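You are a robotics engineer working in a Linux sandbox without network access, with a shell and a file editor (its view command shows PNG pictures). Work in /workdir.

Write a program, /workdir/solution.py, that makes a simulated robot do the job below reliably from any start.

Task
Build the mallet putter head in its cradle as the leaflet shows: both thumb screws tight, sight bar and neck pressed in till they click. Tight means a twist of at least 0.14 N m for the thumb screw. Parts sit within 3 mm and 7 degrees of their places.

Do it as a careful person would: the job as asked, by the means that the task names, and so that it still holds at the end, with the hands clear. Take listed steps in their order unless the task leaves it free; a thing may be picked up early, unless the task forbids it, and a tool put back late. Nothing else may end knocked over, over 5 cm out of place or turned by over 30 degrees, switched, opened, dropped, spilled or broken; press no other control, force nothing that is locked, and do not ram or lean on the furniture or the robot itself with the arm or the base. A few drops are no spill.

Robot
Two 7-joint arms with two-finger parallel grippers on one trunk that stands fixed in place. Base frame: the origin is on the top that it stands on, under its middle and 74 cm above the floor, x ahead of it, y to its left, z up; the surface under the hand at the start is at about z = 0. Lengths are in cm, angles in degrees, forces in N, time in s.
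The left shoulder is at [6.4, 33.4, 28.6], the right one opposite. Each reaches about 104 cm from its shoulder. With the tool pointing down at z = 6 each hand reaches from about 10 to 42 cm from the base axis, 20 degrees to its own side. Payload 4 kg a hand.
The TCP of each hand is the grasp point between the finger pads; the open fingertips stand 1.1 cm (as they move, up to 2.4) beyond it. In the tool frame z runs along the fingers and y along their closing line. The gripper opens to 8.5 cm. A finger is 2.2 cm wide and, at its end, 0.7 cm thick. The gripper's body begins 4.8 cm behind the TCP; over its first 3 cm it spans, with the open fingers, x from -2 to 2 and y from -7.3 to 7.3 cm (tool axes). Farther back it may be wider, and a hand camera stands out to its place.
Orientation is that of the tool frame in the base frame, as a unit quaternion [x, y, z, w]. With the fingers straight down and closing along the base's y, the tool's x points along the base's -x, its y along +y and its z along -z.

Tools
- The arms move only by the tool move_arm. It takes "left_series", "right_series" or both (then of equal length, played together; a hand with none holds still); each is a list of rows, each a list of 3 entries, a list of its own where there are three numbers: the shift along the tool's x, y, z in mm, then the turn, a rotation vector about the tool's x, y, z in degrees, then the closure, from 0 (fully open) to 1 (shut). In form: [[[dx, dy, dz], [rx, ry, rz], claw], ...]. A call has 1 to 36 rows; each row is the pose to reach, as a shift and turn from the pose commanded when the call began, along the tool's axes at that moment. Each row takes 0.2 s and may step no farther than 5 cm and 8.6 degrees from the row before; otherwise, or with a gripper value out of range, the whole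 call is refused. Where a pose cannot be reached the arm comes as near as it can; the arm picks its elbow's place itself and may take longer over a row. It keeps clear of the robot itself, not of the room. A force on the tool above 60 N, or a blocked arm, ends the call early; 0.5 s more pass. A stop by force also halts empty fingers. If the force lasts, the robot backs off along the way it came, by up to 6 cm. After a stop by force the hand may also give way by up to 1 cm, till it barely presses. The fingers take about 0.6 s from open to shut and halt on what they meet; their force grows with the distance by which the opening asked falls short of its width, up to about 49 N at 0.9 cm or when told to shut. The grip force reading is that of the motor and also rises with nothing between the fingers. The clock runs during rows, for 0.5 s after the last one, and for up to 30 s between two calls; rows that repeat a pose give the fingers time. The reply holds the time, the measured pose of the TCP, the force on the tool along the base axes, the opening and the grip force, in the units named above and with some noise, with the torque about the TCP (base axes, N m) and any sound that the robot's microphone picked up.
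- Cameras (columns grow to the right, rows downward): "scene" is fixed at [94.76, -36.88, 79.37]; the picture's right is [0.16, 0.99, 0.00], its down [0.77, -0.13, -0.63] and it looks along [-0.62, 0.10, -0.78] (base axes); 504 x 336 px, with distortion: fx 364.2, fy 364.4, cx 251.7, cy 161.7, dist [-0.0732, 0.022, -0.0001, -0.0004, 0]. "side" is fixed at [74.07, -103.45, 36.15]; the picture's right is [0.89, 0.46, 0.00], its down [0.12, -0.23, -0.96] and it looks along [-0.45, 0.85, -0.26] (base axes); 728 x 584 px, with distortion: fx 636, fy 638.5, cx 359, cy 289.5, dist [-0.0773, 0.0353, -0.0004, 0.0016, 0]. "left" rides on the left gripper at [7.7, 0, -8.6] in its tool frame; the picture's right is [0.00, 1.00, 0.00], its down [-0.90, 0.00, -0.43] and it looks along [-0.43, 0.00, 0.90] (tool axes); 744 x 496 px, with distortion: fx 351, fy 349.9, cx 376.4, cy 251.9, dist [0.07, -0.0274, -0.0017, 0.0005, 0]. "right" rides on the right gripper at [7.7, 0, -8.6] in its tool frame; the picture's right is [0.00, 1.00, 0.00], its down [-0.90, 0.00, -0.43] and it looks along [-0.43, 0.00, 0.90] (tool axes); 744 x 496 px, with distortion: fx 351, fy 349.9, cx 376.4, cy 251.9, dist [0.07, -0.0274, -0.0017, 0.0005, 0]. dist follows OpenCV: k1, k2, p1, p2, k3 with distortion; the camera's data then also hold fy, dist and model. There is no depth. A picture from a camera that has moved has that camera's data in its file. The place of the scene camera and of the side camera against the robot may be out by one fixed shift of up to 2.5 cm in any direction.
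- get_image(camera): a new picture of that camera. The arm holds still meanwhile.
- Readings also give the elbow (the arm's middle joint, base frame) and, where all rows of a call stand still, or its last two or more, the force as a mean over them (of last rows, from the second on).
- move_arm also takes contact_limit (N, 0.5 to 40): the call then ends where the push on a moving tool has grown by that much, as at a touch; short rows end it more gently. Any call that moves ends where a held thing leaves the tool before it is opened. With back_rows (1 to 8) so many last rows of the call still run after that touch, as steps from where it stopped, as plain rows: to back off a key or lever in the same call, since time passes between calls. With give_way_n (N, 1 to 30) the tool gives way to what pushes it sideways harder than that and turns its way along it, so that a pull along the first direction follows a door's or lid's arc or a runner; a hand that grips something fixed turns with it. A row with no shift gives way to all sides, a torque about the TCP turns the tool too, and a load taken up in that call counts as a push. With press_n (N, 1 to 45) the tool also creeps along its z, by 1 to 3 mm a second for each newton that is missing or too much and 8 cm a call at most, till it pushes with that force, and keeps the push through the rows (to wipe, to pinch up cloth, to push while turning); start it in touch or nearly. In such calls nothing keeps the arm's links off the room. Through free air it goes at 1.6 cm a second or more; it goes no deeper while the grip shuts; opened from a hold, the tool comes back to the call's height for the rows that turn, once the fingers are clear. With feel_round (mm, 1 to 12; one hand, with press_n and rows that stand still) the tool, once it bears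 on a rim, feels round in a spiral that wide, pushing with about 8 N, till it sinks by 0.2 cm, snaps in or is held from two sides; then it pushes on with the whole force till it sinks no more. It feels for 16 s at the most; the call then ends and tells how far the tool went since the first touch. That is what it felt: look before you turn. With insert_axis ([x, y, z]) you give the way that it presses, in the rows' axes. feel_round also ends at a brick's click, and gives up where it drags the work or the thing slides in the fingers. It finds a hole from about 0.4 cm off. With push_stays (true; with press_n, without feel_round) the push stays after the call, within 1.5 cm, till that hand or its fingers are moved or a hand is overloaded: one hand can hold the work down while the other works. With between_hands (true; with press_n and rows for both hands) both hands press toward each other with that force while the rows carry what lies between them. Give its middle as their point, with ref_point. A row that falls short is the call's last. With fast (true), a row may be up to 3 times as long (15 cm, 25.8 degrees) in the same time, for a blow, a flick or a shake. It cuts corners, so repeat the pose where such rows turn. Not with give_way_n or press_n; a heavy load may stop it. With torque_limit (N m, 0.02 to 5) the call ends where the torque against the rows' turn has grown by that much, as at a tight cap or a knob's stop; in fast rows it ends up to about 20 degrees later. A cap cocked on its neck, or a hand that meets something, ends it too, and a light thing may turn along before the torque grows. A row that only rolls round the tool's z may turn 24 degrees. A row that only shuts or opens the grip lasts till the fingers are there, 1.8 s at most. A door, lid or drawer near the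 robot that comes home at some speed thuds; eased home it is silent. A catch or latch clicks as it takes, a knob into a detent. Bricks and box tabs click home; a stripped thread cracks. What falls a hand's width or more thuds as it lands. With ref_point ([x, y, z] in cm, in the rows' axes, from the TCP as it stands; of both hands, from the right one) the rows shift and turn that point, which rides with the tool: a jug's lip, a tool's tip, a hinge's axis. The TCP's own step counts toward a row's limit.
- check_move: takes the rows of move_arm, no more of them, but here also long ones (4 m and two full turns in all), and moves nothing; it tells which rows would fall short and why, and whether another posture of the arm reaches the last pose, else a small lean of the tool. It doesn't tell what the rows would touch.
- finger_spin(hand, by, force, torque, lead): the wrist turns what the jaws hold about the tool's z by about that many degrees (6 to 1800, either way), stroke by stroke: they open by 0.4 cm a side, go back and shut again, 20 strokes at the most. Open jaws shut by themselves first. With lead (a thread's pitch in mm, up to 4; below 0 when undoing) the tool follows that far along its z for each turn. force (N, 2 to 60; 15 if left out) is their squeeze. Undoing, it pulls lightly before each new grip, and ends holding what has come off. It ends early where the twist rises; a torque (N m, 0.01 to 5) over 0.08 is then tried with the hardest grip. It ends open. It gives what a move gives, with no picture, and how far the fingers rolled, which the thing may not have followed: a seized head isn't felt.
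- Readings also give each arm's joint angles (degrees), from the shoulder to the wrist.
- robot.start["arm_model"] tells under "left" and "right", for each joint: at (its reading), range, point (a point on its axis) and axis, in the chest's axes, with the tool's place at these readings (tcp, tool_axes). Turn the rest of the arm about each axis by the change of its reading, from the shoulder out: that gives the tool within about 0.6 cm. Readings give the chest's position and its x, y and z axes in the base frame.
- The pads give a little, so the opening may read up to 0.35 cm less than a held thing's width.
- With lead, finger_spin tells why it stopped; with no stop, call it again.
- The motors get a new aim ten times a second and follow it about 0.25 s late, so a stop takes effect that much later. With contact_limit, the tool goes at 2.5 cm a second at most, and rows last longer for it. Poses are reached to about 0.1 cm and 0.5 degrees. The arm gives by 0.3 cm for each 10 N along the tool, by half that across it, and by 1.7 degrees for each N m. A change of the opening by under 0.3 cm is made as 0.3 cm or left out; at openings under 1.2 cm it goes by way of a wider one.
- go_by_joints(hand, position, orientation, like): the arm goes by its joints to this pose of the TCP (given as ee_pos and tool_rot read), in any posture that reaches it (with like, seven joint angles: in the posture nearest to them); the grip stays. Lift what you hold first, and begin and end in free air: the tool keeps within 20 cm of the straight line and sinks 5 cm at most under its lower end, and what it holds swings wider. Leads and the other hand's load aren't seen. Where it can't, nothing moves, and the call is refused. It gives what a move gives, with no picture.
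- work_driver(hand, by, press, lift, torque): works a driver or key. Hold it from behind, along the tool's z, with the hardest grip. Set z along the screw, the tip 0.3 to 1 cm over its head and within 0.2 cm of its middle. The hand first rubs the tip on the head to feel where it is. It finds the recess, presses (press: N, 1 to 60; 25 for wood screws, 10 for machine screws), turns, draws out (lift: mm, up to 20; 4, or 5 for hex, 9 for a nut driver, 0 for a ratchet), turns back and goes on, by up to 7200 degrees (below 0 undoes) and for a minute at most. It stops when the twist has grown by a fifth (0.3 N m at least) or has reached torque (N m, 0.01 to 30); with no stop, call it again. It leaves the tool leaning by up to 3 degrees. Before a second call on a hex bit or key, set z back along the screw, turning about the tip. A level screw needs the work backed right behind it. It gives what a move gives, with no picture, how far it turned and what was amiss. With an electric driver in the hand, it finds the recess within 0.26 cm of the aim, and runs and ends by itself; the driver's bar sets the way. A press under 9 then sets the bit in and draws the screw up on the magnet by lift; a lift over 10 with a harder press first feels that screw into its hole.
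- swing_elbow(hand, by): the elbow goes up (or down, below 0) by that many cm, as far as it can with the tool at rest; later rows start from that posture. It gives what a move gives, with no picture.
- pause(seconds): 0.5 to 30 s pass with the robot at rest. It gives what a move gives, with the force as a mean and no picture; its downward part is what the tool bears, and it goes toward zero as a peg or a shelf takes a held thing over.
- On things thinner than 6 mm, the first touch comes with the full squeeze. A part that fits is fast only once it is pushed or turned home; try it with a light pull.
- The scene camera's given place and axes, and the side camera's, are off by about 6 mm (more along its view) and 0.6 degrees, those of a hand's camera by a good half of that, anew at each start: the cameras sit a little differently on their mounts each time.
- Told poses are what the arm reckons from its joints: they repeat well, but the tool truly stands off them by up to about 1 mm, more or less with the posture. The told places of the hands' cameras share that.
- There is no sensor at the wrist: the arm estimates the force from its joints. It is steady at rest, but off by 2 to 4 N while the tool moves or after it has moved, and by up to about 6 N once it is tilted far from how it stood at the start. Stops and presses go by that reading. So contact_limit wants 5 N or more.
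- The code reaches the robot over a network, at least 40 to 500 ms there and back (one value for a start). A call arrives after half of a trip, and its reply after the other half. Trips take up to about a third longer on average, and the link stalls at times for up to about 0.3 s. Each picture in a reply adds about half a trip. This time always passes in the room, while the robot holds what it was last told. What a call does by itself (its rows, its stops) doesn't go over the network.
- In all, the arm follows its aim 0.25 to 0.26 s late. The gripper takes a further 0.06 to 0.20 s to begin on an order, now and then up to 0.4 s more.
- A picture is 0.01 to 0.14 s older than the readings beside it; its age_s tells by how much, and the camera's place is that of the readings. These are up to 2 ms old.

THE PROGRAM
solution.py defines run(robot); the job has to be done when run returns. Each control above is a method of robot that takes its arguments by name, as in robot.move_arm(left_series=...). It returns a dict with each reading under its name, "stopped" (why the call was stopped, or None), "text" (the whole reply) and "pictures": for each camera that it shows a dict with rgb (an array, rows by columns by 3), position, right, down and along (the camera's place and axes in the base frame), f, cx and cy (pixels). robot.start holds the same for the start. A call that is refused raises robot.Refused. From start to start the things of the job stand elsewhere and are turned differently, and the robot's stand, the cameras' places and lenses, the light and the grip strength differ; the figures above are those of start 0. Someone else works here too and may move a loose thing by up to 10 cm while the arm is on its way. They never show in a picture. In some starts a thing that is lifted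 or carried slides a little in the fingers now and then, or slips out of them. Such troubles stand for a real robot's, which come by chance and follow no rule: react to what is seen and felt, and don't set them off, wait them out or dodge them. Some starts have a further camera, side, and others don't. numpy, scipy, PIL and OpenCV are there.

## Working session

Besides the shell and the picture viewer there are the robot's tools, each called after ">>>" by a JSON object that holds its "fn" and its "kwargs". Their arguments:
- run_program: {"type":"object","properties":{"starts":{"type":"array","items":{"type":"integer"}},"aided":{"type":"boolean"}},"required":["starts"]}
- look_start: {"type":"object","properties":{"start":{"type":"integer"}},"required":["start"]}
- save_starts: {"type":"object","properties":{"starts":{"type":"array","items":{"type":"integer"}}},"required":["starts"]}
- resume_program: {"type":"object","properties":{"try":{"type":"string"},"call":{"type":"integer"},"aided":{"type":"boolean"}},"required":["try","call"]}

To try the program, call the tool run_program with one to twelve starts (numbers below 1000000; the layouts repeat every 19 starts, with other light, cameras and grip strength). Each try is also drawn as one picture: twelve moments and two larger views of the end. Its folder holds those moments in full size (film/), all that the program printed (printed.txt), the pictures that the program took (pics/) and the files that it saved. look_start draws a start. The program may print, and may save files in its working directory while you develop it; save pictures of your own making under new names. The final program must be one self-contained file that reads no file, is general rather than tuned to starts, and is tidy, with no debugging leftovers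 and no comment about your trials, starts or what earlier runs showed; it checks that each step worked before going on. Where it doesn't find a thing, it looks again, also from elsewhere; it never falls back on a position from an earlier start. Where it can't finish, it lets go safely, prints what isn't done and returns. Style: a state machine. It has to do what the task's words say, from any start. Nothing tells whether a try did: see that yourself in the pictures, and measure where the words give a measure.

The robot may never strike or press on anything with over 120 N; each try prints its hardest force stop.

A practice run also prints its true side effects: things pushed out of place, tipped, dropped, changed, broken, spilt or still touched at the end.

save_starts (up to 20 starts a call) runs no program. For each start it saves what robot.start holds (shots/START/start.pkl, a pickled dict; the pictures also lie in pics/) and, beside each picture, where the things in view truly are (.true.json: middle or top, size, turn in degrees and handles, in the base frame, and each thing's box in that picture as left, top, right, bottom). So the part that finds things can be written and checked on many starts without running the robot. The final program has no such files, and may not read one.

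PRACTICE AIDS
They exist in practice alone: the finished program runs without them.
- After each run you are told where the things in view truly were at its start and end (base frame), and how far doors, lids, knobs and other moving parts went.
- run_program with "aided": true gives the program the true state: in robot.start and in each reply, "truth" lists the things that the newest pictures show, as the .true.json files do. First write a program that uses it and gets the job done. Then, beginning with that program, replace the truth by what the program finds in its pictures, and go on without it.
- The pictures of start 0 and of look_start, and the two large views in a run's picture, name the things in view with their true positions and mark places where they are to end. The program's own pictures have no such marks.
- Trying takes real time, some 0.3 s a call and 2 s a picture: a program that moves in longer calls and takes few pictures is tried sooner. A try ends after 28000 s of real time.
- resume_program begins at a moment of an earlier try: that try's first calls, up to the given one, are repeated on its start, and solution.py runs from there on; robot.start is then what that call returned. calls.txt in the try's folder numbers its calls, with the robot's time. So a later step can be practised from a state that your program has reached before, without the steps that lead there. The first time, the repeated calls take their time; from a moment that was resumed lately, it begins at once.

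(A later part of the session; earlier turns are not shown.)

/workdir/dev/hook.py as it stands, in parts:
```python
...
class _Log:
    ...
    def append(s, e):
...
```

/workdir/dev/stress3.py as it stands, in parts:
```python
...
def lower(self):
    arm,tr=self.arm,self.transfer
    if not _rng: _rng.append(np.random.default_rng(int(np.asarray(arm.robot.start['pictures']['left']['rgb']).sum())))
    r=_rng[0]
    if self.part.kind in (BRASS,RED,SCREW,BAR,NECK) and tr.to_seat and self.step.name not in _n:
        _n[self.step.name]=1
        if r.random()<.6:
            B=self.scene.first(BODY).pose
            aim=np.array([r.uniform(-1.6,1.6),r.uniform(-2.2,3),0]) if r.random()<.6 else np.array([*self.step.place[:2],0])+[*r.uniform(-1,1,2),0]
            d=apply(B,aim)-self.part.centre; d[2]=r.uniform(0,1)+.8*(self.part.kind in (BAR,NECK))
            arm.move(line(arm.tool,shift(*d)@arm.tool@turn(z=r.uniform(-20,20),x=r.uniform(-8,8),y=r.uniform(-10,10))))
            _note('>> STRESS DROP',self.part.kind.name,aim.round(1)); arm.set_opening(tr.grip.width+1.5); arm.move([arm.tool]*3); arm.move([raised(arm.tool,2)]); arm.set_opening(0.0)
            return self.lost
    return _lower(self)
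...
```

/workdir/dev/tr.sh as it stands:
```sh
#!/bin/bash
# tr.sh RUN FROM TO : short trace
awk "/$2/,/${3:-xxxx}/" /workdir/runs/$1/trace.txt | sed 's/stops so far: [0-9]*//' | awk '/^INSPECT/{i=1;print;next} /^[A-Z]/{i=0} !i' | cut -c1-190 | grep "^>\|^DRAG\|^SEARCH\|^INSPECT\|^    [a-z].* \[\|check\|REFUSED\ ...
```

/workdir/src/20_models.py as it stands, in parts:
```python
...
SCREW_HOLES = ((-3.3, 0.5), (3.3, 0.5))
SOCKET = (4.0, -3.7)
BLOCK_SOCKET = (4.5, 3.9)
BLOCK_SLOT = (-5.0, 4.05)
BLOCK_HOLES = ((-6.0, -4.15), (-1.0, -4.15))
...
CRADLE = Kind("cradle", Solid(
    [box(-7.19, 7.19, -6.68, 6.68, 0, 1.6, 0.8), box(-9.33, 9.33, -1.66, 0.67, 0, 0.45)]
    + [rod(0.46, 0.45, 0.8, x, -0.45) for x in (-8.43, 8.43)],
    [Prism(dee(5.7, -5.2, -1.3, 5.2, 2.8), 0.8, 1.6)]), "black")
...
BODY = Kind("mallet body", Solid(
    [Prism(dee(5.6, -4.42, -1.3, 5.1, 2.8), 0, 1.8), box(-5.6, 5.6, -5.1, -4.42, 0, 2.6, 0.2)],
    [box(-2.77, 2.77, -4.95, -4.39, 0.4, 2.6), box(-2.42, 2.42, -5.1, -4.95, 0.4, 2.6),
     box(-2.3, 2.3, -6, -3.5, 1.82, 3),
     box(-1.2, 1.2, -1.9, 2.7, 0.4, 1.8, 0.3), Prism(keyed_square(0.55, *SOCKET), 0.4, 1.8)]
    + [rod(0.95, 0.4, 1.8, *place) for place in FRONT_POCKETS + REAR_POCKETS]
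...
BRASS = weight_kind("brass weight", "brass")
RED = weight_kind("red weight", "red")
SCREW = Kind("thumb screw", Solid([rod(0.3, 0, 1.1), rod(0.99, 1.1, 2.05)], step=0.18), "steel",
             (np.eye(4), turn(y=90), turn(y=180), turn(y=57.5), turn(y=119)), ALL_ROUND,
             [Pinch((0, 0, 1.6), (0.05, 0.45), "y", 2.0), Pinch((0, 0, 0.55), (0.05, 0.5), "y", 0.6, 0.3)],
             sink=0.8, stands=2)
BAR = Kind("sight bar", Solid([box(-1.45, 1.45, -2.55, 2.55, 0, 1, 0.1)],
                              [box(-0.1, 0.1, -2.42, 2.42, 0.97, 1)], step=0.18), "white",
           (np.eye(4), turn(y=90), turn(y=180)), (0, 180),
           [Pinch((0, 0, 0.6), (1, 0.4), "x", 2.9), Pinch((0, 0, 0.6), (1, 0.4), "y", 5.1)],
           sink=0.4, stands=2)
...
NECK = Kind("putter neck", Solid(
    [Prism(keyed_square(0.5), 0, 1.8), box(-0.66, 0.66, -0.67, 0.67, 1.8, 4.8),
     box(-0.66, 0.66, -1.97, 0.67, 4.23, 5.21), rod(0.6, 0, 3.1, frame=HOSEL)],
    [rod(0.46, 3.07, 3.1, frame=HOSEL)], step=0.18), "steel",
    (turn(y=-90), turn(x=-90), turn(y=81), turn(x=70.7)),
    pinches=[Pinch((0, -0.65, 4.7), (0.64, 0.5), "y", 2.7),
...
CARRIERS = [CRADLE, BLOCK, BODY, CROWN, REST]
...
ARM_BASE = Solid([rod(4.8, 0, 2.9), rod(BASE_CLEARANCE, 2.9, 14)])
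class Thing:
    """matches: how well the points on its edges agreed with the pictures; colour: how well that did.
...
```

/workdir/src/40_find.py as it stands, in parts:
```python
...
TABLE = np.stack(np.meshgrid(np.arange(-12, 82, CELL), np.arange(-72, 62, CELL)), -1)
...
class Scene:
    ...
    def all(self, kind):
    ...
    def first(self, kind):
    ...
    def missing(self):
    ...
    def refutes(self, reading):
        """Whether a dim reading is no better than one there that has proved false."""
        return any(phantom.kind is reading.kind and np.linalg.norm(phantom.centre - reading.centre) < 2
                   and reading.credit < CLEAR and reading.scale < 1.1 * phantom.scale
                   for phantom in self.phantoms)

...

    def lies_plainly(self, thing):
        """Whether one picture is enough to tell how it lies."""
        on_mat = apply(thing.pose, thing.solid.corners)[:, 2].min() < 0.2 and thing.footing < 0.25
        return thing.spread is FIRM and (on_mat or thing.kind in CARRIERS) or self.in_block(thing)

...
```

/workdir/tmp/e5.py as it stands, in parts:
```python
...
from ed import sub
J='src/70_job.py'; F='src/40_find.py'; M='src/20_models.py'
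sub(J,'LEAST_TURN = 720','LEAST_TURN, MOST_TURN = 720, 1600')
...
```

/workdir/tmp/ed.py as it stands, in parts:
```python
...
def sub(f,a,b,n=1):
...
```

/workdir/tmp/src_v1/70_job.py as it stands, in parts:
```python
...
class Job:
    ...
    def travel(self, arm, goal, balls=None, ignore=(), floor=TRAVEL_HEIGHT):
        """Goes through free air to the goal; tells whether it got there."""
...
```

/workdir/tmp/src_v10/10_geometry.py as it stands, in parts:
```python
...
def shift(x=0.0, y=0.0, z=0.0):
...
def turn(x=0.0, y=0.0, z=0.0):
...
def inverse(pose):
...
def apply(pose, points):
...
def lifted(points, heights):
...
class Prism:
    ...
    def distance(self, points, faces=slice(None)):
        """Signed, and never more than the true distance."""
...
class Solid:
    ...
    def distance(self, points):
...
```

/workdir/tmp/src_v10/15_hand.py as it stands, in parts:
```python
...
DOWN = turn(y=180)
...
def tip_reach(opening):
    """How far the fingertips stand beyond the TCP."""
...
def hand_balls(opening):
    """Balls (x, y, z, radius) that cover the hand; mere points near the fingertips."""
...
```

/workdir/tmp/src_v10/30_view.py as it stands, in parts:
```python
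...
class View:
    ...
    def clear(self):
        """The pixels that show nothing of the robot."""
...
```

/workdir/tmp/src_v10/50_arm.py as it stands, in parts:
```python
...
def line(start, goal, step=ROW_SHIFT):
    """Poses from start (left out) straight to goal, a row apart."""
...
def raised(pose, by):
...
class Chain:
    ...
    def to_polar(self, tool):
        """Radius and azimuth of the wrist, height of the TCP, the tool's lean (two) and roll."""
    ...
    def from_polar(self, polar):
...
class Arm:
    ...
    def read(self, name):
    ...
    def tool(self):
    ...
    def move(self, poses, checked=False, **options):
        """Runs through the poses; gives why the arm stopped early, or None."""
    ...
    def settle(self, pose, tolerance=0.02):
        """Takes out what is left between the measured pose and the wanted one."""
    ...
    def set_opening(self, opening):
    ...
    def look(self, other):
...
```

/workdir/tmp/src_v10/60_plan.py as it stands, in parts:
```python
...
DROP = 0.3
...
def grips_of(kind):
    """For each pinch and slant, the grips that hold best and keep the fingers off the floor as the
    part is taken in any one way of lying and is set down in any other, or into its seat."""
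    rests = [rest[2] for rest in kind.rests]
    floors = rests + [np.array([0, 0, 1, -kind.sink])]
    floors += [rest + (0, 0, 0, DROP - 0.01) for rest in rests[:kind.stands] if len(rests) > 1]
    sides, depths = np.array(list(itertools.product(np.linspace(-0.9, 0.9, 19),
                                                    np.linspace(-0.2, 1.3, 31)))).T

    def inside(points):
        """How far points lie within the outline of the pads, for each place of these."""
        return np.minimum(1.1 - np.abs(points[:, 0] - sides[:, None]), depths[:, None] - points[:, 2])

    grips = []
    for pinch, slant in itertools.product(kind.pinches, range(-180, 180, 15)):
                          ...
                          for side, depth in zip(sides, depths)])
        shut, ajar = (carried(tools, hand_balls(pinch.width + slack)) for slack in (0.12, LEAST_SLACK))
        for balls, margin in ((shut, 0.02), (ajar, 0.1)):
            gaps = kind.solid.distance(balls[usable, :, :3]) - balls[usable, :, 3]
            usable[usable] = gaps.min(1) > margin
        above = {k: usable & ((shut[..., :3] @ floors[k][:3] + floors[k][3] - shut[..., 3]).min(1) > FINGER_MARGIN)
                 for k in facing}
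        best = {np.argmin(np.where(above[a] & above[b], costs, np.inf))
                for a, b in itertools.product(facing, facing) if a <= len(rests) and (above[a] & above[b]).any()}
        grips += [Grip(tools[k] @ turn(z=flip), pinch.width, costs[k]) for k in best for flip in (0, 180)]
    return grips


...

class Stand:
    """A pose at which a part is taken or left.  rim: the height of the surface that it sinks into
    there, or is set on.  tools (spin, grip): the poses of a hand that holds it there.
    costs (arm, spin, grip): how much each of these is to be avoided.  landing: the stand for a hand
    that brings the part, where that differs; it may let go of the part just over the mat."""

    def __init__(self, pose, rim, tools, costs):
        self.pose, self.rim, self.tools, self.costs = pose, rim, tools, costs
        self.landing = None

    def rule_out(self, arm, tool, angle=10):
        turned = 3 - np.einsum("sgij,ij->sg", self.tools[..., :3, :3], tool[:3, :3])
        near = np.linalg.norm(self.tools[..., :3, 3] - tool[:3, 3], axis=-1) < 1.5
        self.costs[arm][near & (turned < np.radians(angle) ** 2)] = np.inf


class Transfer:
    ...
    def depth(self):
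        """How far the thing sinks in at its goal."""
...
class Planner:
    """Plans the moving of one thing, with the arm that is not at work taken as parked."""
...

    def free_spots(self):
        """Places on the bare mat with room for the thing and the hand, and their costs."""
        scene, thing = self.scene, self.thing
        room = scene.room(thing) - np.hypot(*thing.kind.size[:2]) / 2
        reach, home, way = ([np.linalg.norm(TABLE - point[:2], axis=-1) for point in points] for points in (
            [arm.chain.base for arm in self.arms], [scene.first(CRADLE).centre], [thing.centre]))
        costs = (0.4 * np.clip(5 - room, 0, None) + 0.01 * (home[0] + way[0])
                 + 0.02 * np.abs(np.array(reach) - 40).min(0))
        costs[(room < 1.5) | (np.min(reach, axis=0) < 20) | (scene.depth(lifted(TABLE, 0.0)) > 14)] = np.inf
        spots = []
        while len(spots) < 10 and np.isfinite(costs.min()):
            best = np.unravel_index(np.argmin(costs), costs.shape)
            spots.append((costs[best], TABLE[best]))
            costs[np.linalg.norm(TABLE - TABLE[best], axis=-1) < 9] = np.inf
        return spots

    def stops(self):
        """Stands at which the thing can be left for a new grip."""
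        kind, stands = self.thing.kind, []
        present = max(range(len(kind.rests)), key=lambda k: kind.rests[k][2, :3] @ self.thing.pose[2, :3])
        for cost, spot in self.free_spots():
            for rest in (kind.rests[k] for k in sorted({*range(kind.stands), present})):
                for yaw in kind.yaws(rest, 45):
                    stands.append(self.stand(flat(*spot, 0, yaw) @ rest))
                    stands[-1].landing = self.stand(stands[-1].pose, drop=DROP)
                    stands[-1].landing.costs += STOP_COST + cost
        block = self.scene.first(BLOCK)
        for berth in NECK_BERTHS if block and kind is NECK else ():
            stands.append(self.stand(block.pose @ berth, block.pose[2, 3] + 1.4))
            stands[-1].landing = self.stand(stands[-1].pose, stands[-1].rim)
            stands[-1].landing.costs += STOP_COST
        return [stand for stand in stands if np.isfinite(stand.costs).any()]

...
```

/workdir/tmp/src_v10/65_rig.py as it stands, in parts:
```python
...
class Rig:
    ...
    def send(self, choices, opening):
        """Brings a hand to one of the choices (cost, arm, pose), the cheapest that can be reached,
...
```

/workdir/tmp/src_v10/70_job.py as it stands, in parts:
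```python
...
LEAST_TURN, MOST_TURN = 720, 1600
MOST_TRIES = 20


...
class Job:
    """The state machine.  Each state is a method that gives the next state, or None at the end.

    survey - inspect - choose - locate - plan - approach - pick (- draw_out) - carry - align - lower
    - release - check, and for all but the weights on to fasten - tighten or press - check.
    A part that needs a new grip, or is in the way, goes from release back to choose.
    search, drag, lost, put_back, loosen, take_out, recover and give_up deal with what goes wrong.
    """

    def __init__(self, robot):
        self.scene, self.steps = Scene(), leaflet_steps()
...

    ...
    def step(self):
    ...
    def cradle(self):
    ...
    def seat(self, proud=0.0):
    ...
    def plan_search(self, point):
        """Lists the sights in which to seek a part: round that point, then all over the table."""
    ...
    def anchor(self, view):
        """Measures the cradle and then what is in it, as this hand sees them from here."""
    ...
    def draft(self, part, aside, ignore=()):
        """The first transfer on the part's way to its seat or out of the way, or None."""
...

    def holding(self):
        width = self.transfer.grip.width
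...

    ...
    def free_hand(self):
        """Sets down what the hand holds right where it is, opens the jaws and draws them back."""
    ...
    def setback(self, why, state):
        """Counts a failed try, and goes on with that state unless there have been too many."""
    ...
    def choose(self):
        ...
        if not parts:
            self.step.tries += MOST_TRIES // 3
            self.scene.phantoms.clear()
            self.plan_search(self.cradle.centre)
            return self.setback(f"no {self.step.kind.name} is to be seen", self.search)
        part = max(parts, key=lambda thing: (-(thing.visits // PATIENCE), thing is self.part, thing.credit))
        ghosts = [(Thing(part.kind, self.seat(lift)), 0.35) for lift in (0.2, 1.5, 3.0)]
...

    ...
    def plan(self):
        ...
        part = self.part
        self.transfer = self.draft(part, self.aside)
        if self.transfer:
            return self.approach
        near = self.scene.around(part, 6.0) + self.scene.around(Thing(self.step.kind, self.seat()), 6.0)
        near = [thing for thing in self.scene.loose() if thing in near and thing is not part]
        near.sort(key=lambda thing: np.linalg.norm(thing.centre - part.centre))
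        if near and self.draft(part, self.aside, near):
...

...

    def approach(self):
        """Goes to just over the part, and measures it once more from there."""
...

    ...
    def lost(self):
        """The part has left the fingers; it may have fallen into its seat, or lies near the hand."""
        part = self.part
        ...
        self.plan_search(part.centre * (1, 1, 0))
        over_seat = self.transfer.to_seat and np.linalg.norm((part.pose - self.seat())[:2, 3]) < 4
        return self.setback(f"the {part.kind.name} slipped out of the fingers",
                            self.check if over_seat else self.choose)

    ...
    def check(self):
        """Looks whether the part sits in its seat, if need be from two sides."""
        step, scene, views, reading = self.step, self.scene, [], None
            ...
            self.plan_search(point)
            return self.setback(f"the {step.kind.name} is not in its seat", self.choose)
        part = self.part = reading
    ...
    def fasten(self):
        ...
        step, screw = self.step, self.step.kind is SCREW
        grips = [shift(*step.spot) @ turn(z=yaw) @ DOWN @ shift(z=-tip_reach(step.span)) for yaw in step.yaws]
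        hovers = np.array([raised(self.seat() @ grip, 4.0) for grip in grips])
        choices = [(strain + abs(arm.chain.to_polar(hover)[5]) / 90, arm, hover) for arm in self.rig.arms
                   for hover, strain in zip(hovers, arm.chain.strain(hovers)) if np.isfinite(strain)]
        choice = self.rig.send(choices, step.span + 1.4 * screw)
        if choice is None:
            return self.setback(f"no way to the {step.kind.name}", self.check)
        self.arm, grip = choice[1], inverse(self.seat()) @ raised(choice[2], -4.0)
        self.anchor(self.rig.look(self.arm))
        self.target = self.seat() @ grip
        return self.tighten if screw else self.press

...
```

View /workdir/tmp/x.png

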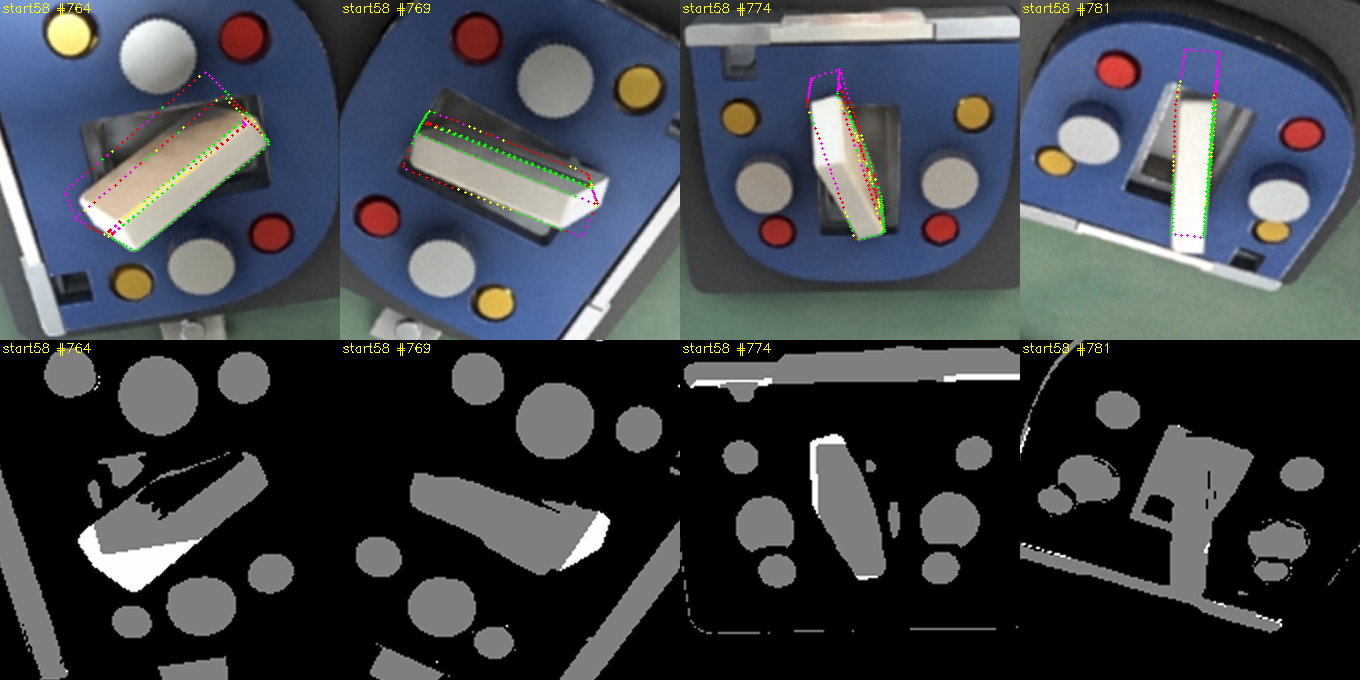

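```bash
cd /workdir && cat src/65_rig.py; sed -n 118,217p src/50_arm.py
```

```text
# ------------------------------------------------------------------------------------------------
# Both arms in the scene
# ------------------------------------------------------------------------------------------------

SURVEY_HEIGHT = 31.0
NEAR, WIDE, FAR = 20.0, 25.0, 38.0


class Rig:
    """Moves the arms through free air, one at a time, and looks about with their cameras."""

    def __init__(self, robot, scene):
        readings = dict(robot.start)
        self.scene, self.eyes, self.sounds = scene, [], []
        self.arms = [Arm(robot, side, readings, self.sounds) for side in ("left", "right")]
        scene.bases = [arm.chain.base for arm in self.arms]

    def other(self, arm):
        return self.arms[arm is self.arms[0]]

    def look(self, arm):
        """A picture from where the hand is.  The first few with open jaws calibrate the lens."""
        view = arm.look(self.other(arm))
        if arm.opening > FULL_OPENING - 0.05 and len(arm.open_views) < 6:
            arm.open_views.append(view)
            calibrate_by_pads(arm.open_views)
        return view

    def travel(self, arm, goal, balls=None, ignore=(), floor=TRAVEL_HEIGHT):
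        """Goes through free air to the goal; tells whether it got there."""
        balls = hand_balls(round(max(arm.opening, arm.asked), 1)) if balls is None else balls
        router = Router(self.scene, arm, self.other(arm).balls())
        way = router.route(arm.joints, arm.tool, goal, balls, ignore, floor)
        if way is None:
            return False
        arm.parked = False
        if arm.move(way[0], checked=True):
            return False
        distance, angle = difference(arm.tool, goal)
        return distance < 1.0 and angle < 3

    def rise(self, arm):
        arm.move(line(arm.tool, raised(arm.tool, max(SURVEY_HEIGHT - arm.tool[2, 3], 0.1))))

    def choose_parking(self, arm):
        """A pose out of the other arm's way that the room allows."""
        outward, balls = 1 if arm.side == "left" else -1, hand_balls(FULL_OPENING)
        router = Router(self.scene, arm, self.other(arm).balls())
        for azimuth in (35, 15, 0, -12, -25):
            pose = arm.chain.from_polar((28, outward * azimuth, SURVEY_HEIGHT, 0, 0, 0))
            way = router.route(arm.joints, arm.tool, pose, balls)
            if way and self.scene.gap(carried(pose, balls))[0] > 1:
                arm.parking, arm.parked_balls = pose, arm.balls(way[1])
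                return
        arm.parking, arm.parked_balls = arm.tool, arm.balls()

    def park(self, arm):
        if arm.parked:
            return
        if not self.travel(arm, arm.parking, floor=12):
            self.rise(arm)
            arm.raise_elbow()
            self.travel(arm, arm.parking, floor=12)
        arm.raise_elbow()
        arm.parked, arm.parked_balls = True, arm.balls()

    def send(self, choices, opening):
        """Brings a hand to one of the choices (cost, arm, pose), the cheapest that can be reached,
        with the other arm parked.  Gives that choice, or None."""
        for choice in sorted(choices, key=lambda choice: choice[0] + 0.5 * choice[1].parked):
            _, arm, pose = choice
            router = Router(self.scene, arm, self.other(arm).parked_balls)
            if router.route(arm.joints, arm.tool, pose, hand_balls(opening), (), TRAVEL_HEIGHT):
                self.park(self.other(arm))
                arm.asked = opening
                if self.travel(arm, pose):
                    arm.raise_elbow()
                    return choice
        return None

    def look_at(self, point, distance, arm=None, like=None):
        """A picture of the point from a new side, by that arm if it can; or None."""
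        choice = self.send([
            (cost + 3 * (arm not in (None, each)), each, tool) for each in self.arms
            for cost, tool in viewpoints(self.scene, each, point, distance,
                                         each.tool if like is None else like, self.eyes)], FULL_OPENING)
        if choice is None:
            return None
        view = self.look(choice[1])
        self.eyes.append(view.eye)
        return view

    def widest_opening(self, tool, width):
        """How far the jaws can open round a part at this pose, and on the way to and from it."""
        poses = [tool] + line(tool, hover_of(tool), 1.0)
        for slack in (MOST_SLACK, 1.6, 1.3, 1.0):
            if self.scene.gap(carried(poses, hand_balls(round(width + slack, 1)))).min() > 0.07:
                return width + slack
        return width + LEAST_SLACK
        cosine = np.clip((31.4 ** 2 + span ** 2 - 42.1 ** 2) / (2 * 31.4 * span), -1, 1)[:, None]
        forearm = cosine * along - np.sqrt(1 - cosine ** 2) * above
        bend = np.degrees(np.arccos(np.clip((forearm * tools[:, :3, 2]).sum(1), -1, 1)))
        inwards = -(unit(offset[:, :2]) * unit(tools[:, :2, 0])).sum(1)
        strain = (np.clip(31 - span, 0, None) / 4 + np.clip(span - 65, 0, None) / 5
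                  + np.clip(bend - 95, 0, None) / 10 + 3 * np.clip(inwards - 0.6, 0, None))
        return np.where((span > 25.3) & (span < 72.3) & (bend < 113), strain, np.inf)


class Arm:
    """An arm with its hand and camera.  Both arms share the newest readings and the sounds heard."""

    def __init__(self, robot, side, readings, sounds):
        self.robot, self.side, self.readings, self.sounds = robot, side, readings, sounds
        self.chain, self.lens = Chain(robot.start, side), Lens()
        self.asked = FULL_OPENING
        self.parked, self.parking, self.parked_balls = False, None, None
        self.open_views = []

    def read(self, name):
        return np.array(self.readings[self.side + "_" + name], float)

    @property
    def tool(self):
        return pose_of(Rotation.from_quat(self.read("tool_rot")).as_matrix(), self.read("ee_pos"))

    @property
    def joints(self):
        return self.read("joint angles")

    @property
    def opening(self):
        return float(np.clip(self.read("opening"), 0, FULL_OPENING))

    def balls(self, joints=None):
        """Balls that cover the arm and its hand, as it stands or at other joint angles."""
        joints = self.joints if joints is None else joints
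        hand = carried(self.chain.forward(joints)[0], hand_balls(FULL_OPENING))[0]
        return np.vstack([self.chain.link_balls(joints), hand[hand[:, 3] > 0]])

    def call(self, control, **arguments):
        try:
            reply = getattr(self.robot, control)(**arguments)
        except self.robot.Refused as refusal:
            return {"stopped": f"refused: {refusal}", "text": ""}
        self.readings.update(reply)
        if reply.get("heard"):
            self.sounds.append(str(reply["heard"]))
        return reply

    def rows(self, poses):
        back, claw = inverse(self.tool), float(1 - self.asked / FULL_OPENING)
        return [[(10 * step[:3, 3]).tolist(), rotation_vector(step[:3, :3]).tolist(), claw]
                for step in (back @ pose for pose in poses)]

    def move(self, poses, checked=False, **options):
        """Runs through the poses; gives why the arm stopped early, or None."""
        poses = list(poses)
        while poses:
            start = self.tool
            poses[:1] = line(start, poses[0], 4.9)
            count = next((k for k, pose in enumerate(poses)
                          if k == 36 or difference(start, pose)[1] > 125), len(poses))
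            if checked and not self.can_reach(poses[:count]):
                return "out of reach"
            series = {self.side + "_series": self.rows(poses[:count])}
            stopped = self.call("move_arm", **series, **options)["stopped"]
            if stopped:
                return stopped
            poses = poses[count:]
        return None

    def settle(self, pose, tolerance=0.02):
        """Takes out what is left between the measured pose and the wanted one."""
        for _ in range(3):
            distance, angle = difference(self.tool, pose)
            if distance < tolerance and angle < 10 * tolerance:
                break
            self.move([pose])

    def set_opening(self, opening):
        self.asked = float(np.clip(opening, 0, FULL_OPENING))
        self.move([self.tool])

    def raise_elbow(self):
        """Swings the elbow back over the line from the shoulder to the wrist, if it has strayed."""
        points = self.chain.forward(self.joints)[1] - self.chain.shoulder
        if abs(points[3] @ unit(cross(UP, points[5]))) > 9:
            self.call("swing_elbow", hand=self.side, by=30)

    def can_reach(self, poses):
        """Asks the robot, which also knows how near it may come to itself."""
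        return "fall short" not in self.call("check_move", **{self.side + "_series": self.rows(poses)})["text"]

    def view(self, picture, other):
        blinds = np.vstack([self.chain.link_balls(self.joints)[:13], other.balls()])
        return View(picture, self.lens, self.tool, self.opening, blinds)

    def look(self, other):
        return self.view(self.robot.get_image(camera=self.side)["pictures"][self.side], other)
```

```bash
cd /workdir && export OMP_NUM_THREADS=1 OPENBLAS_NUM_THREADS=1
cat > tmp/e.py <<'EOF'
import sys; sys.path.insert(0,'/workdir/tmp')
from ed import sub
sub('src/20_models.py','''SOCKET = (4.0, -3.7)
''','''SOCKET = (4.0, -3.7)
HOLLOW = (0, 0.4, 1.0)
''')
sub('src/40_find.py','''    def lies_plainly(self, thing):''','''    def hollow_open(self):
        """Whether the body is in the cradle, and the sight bar does not yet cover its hollow."""
        seated = [thing.kind for thing in self.things if thing.seated]
        return BODY in seated and BAR not in seated

    def in_hollow(self, thing):
        if thing.kind in CARRIERS or not self.hollow_open():
            return False
        return (np.abs(apply(inverse(self.first(BODY).pose), thing.centre) - HOLLOW) < (1.6, 2.7, 2.5)).all()

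    def lies_plainly(self, thing):''')
sub('src/40_find.py','''        """Whether a dim reading is no better than one there that has proved false."""
        return any(''','''        """Whether a reading cuts into an arm's base, or is dim and no better than one there that
        has proved false."""
        points = apply(reading.pose, reading.kind.balls[:, :3])
        if any(ARM_BASE.add[0].distance(points - base).min() < -0.5 for base in self.bases):
            return True
        return any(''')
sub('src/60_plan.py','''    part is taken in any one way of lying and is set down in any other, or into its seat."""
    rests = [rest[2] for rest in kind.rests]
    floors = rests + [np.array([0, 0, 1, -kind.sink])]
    floors += [rest + (0, 0, 0, DROP - 0.01) for rest in rests[:kind.stands] if len(rests) > 1]
''','''    part is taken in any one way of lying and is set down in any other, or into its seat.  A round
    part may also be taken out of a hole upside down."""
    rests = [rest[2] for rest in kind.rests]
    holes = np.array([(0, 0, 1, -kind.sink), (0, 0, -1, kind.size[2] - kind.sink)])
    sources = rests + list(holes[:1 + kind.round])
    floors = sources + [rest + (0, 0, 0, DROP - 0.01) for rest in rests[:kind.stands] if len(rests) > 1]
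''')
sub('src/60_plan.py','if a <= len(rests) and','if a < len(sources) and')
J='src/70_job.py'
sub(J,'MOST_TRIES = 20\n','RAKE_OPENING = 3.0\nMOST_TRIES = 20\n')
sub(J,'''    search, drag, lost, put_back, loosen, take_out, recover and give_up deal with what goes wrong.
''','''    search, drag, fish, land, lost, put_back, loosen, take_out, recover and give_up deal with what
    goes wrong.
''')
sub(J,'''    def holding(self):''','''    def poise(self, base, spot, yaws, span, opening, height):
        """Brings a hand upright to that height over a spot on a seated thing, and makes the spot the
        target for its fingertips, so far apart.  Tells whether it got there."""
        grips = [shift(*spot) @ turn(z=yaw) @ DOWN @ shift(z=-tip_reach(span)) for yaw in yaws]
        hovers = np.array([raised(base.pose @ grip, height) for grip in grips])
        choices = [(strain + abs(arm.chain.to_polar(hover)[5]) / 90, arm, hover) for arm in self.rig.arms
                   for hover, strain in zip(hovers, arm.chain.strain(hovers)) if np.isfinite(strain)]
        choice = self.rig.send(choices, opening)
        if choice:
            self.arm, grip = choice[1], inverse(base.pose) @ raised(choice[2], -height)
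            self.anchor(self.rig.look(self.arm))
            self.target = base.pose @ grip
        return bool(choice)

    def holding(self):''')
sub(J,'''        grips = [shift(*step.spot) @ turn(z=yaw) @ DOWN @ shift(z=-tip_reach(step.span)) for yaw in step.yaws]
        hovers = np.array([raised(self.seat() @ grip, 4.0) for grip in grips])
        choices = [(strain + abs(arm.chain.to_polar(hover)[5]) / 90, arm, hover) for arm in self.rig.arms
                   for hover, strain in zip(hovers, arm.chain.strain(hovers)) if np.isfinite(strain)]
        choice = self.rig.send(choices, step.span + 1.4 * screw)
        if choice is None:
            return self.setback(f"no way to the {step.kind.name}", self.check)
        self.arm, grip = choice[1], inverse(self.seat()) @ raised(choice[2], -4.0)
        self.anchor(self.rig.look(self.arm))
        self.target = self.seat() @ grip
''','''        base, spot = self.scene.first(step.base), np.add(step.place, step.spot)
        if not self.poise(base, spot, step.yaws, step.span, step.span + 1.4 * screw, 4.0):
            return self.setback(f"no way to the {step.kind.name}", self.check)
''')
sub(J,'''            self.scene.phantoms.clear()
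            self.plan_search(self.cradle.centre)
            return self.setback(f"no {self.step.kind.name} is to be seen", self.search)
''','''            self.part, self.scene.phantoms = None, []
            return self.setback(f"no {self.step.kind.name} is to be seen", self.check)
''')
sub(J,'''        self.transfer = self.draft(part, self.aside)
        if self.transfer:
            return self.approach
''','''        self.transfer = self.draft(part, self.aside)
        if self.scene.in_hollow(part) and (part.visits > 2 or not self.transfer):
            return self.fish
        if self.transfer:
            return self.approach
''')
sub(J,'''    def approach(self):''','''    def fish(self):
        """Feels in the body's hollow for what has fallen into it.  The jaws rake it to the middle
        till they get round it, first along the hollow and then across it."""
        self.step.tries += 1
        for yaws, strokes in (((0, 180), 3), ((90, 270), 1)):
            if not self.poise(self.scene.first(BODY), HOLLOW, yaws, RAKE_OPENING, RAKE_OPENING, 6.0):
                continue
            arm, hover = self.arm, raised(self.target, 6.0)
            for _ in range(strokes):
                arm.set_opening(RAKE_OPENING)
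                arm.settle(hover)
                arm.move(line(hover, self.target, 0.2), contact_limit=7)
                arm.set_opening(0.0)
                arm.move(line(arm.tool, hover, 0.5))
                if arm.opening > 0.2:
                    return self.land
        return self.setback("nothing comes out of the body's hollow", self.inspect)

    def land(self):
        """Sets down on the bare mat what has been fished out, to be found there anew."""
        scene, arm = self.scene, self.arm
        scene.things = [thing for thing in scene.things if thing.seated or not scene.in_hollow(thing)]
        balls = np.vstack([hand_balls(round(arm.opening, 1)), (0, 0, 3, 3)])
        for _, spot in Planner(scene, self.rig.arms, Thing(BAR, self.cradle.pose)).free_spots():
            radius, azimuth, height = arm.chain.to_polar(shift(*spot, 9.0) @ DOWN)[:3]
            hover = arm.chain.from_polar((radius, azimuth, height, 0, 0, 0))
            if np.isfinite(arm.chain.strain(hover[None])[0]) and self.rig.travel(arm, hover, balls):
                arm.move(line(hover, raised(hover, -6.4), 0.4), contact_limit=7)
                break
            if arm.opening < 0.2:
                break
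        self.plan_search(arm.tool[:3, 3] * (1, 1, 0))
        self.part, self.rig.eyes = None, []
        self.free_hand()
        return self.search

    def approach(self):''')
sub(J,'''        """The part has left the fingers; it may have fallen into its seat, or lies near the hand."""''','''        """The part has left the fingers; it may have fallen on to the work, or lies near the hand."""''')
sub(J,'''        over_seat = self.transfer.to_seat and np.linalg.norm((part.pose - self.seat())[:2, 3]) < 4
        return self.setback(f"the {part.kind.name} slipped out of the fingers",
                            self.check if over_seat else self.choose)''','''        over_work = part.kind is self.step.kind and np.linalg.norm((part.centre - self.cradle.centre)[:2]) < 8
        return self.setback(f"the {part.kind.name} slipped out of the fingers",
                            self.check if over_work else self.choose)''')
sub(J,'''        """Looks whether the part sits in its seat, if need be from two sides."""''','''        """Looks whether the part sits in its seat, if need be from two sides.  A grey part that is
        nowhere to be seen may lie in the body's hollow."""''')
sub(J,'''            return self.setback(f"the {step.kind.name} is not in its seat", self.choose)''','''            hidden = step.kind.grey and step.kind in scene.missing() and scene.hollow_open()
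            return self.setback(f"the {step.kind.name} is not in its seat", self.fish if hidden else self.choose)''')
EOF
python3 tmp/e.py; grep -n "def to_polar" -A24 src/50_arm.py; grep -n "self.base" src/50_arm.py | head -3; grep -n "def distance" -A12 src/10_geometry.py | head -30
```

```text
82:    def to_polar(self, tool):
83-        """Radius and azimuth of the wrist, height of the TCP, the tool's lean (two) and roll."""
84-        x, y, _ = apply(tool, (0, 0, -WRIST)) - self.base
85-        azimuth = np.degrees(np.arctan2(y, x))
86-        local = turn(z=-azimuth) @ tool
87-        plumb = swung(local, 2, -UP)
88-        lean = rotation_vector(local[:3, :3] @ plumb[:3, :3].T)
89-        return np.array([np.hypot(x, y), azimuth, tool[2, 3], lean[0], lean[1], yaw_of(plumb)])
90-
91-    def from_polar(self, polar):
92-        radius, azimuth, height, lean_x, lean_y, roll = polar
93-        tool = (shift(*self.base) @ turn(z=azimuth) @ shift(radius) @ turn(lean_x, lean_y)
94-                @ turn(z=roll) @ turn(x=180) @ shift(z=WRIST))
95-        tool[2, 3] = height
96-        return tool
97-
98-    def sweep(self, start, goal, winding=0, bow=0.0):
99-        """Poses from start to goal round the arm's base, bowed in or out on the way."""
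100-        start = self.to_polar(start)
101-        change = self.to_polar(goal) - start + (0, 0, 0, 0, 0, winding)
102-
103-        def at(share):
104-            bowed = bow * np.sin(np.pi * share)
105-            return self.from_polar(start + share * change + (bowed, 0, 0, 0, 0, 0))
106-
31:        self.base = np.array([points[0, 0], points[0, 1], 0.0])
77:        stations = ((self.base, self.shoulder, (4.9, 4.9, 4.9, 5.0, 5.6, 6.6)),
84:        x, y, _ = apply(tool, (0, 0, -WRIST)) - self.base
126:    def distance(self, points, faces=slice(None)):
127-        """Signed, and never more than the true distance."""
128-        return (points @ self.normals[faces].T - self.offsets[faces]).max(-1)
129-
130-    def span(self, points, rays):
131-        """Where rays from the points enter and leave."""
132-        rate = rays @ self.normals.T
133-        rate[np.abs(rate) < 1e-9] = 1e-9
134-        steps = (self.offsets - points @ self.normals.T) / rate
135-        return np.where(rate < 0, steps, -np.inf).max(1), np.where(rate > 0, steps, np.inf).min(1)
136-
137-    def edge_samples(self, step):
138-        """Points on all edges, each with its tangent and the normals of the two faces there."""
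--
174:    def distance(self, points):
175-        distance = np.min([prism.distance(points) for prism in self.add], axis=0)
176-        for prism in self.cut:
177-            distance = np.maximum(distance, -prism.distance(points, slice(-1 if prism.low else -2)))
178-        return distance
179-
180-    def edges(self):
181-        """Samples of the edges that are left in the solid, and which of them are creases."""
182-        if self._edges is None:
183-            samples = np.vstack([prism.edge_samples(self.step) for prism in self.add + self.cut])
184-            point, tangent, first, second = samples.transpose(1, 0, 2)
185-            crease = (first * second).sum(1) < 0.8
186-            across = cross(tangent, first)
```

```bash
cd /workdir && export OMP_NUM_THREADS=1 OPENBLAS_NUM_THREADS=1
cat > tmp/e.py <<'EOF'
import sys,re,textwrap; sys.path.insert(0,'/workdir/tmp')
from ed import sub
s=open('src/60_plan.py').read()
a=s.index('    def free_spots(self):'); b=s.index('    def stops(self):')
s=s[:a]+s[b:]
new='''def free_spots(scene, thing):
    """Places on the bare mat with room for the thing and the hand, and their costs."""
    room = scene.room(thing) - np.hypot(*thing.kind.size[:2]) / 2
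    reach, home, way = ([np.linalg.norm(TABLE - point[:2], axis=-1) for point in points]
                        for points in (scene.bases, [scene.first(CRADLE).centre], [thing.centre]))
    costs = (0.4 * np.clip(5 - room, 0, None) + 0.01 * (home[0] + way[0])
             + 0.02 * np.abs(np.array(reach) - 40).min(0))
    costs[(room < 1.5) | (np.min(reach, axis=0) < 20) | (scene.depth(lifted(TABLE, 0.0)) > 14)] = np.inf
    spots = []
    while len(spots) < 10 and np.isfinite(costs.min()):
        best = np.unravel_index(np.argmin(costs), costs.shape)
        spots.append((costs[best], TABLE[best]))
        costs[np.linalg.norm(TABLE - TABLE[best], axis=-1) < 9] = np.inf
    return spots


class Stand:'''
s=s.replace('class Stand:',new).replace('self.free_spots()','free_spots(self.scene, self.thing)')
open('src/60_plan.py','w').write(s)
sub('src/70_job.py','Planner(scene, self.rig.arms, Thing(BAR, self.cradle.pose)).free_spots()','free_spots(scene, Thing(BAR, self.cradle.pose))')
sub('dev/stress3.py','r.random()<.6:\n            B','r.random()<(.4 if self.part.kind in (BRASS,RED) else .9 if self.part.kind is not NECK else .3):\n            B')
sub('dev/stress3.py','r.uniform(-1.6,1.6),r.uniform(-2.2,3),0]) if r.random()<.6','r.uniform(-1.0,1.0),r.uniform(-1.6,2.4),0]) if r.random()<.85')
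sub('dev/tr.sh','^DRAG','^DRAG\\|^FISH\\|^LAND')
EOF
python3 tmp/e.py; ./build.sh dev dev/stress3.py; python3 - <<'EOF'
import sys; sys.path.insert(0,'/workdir/dev')
from dv import *
for k in (BRASS,SCREW): t=time.time(); print(k.name,len(grips_of(k)),time.time()-t)
EOF
```

```text
2839 solution.py
brass weight 126 2.72788667678833
thumb screw 148 1.6623411178588867
```

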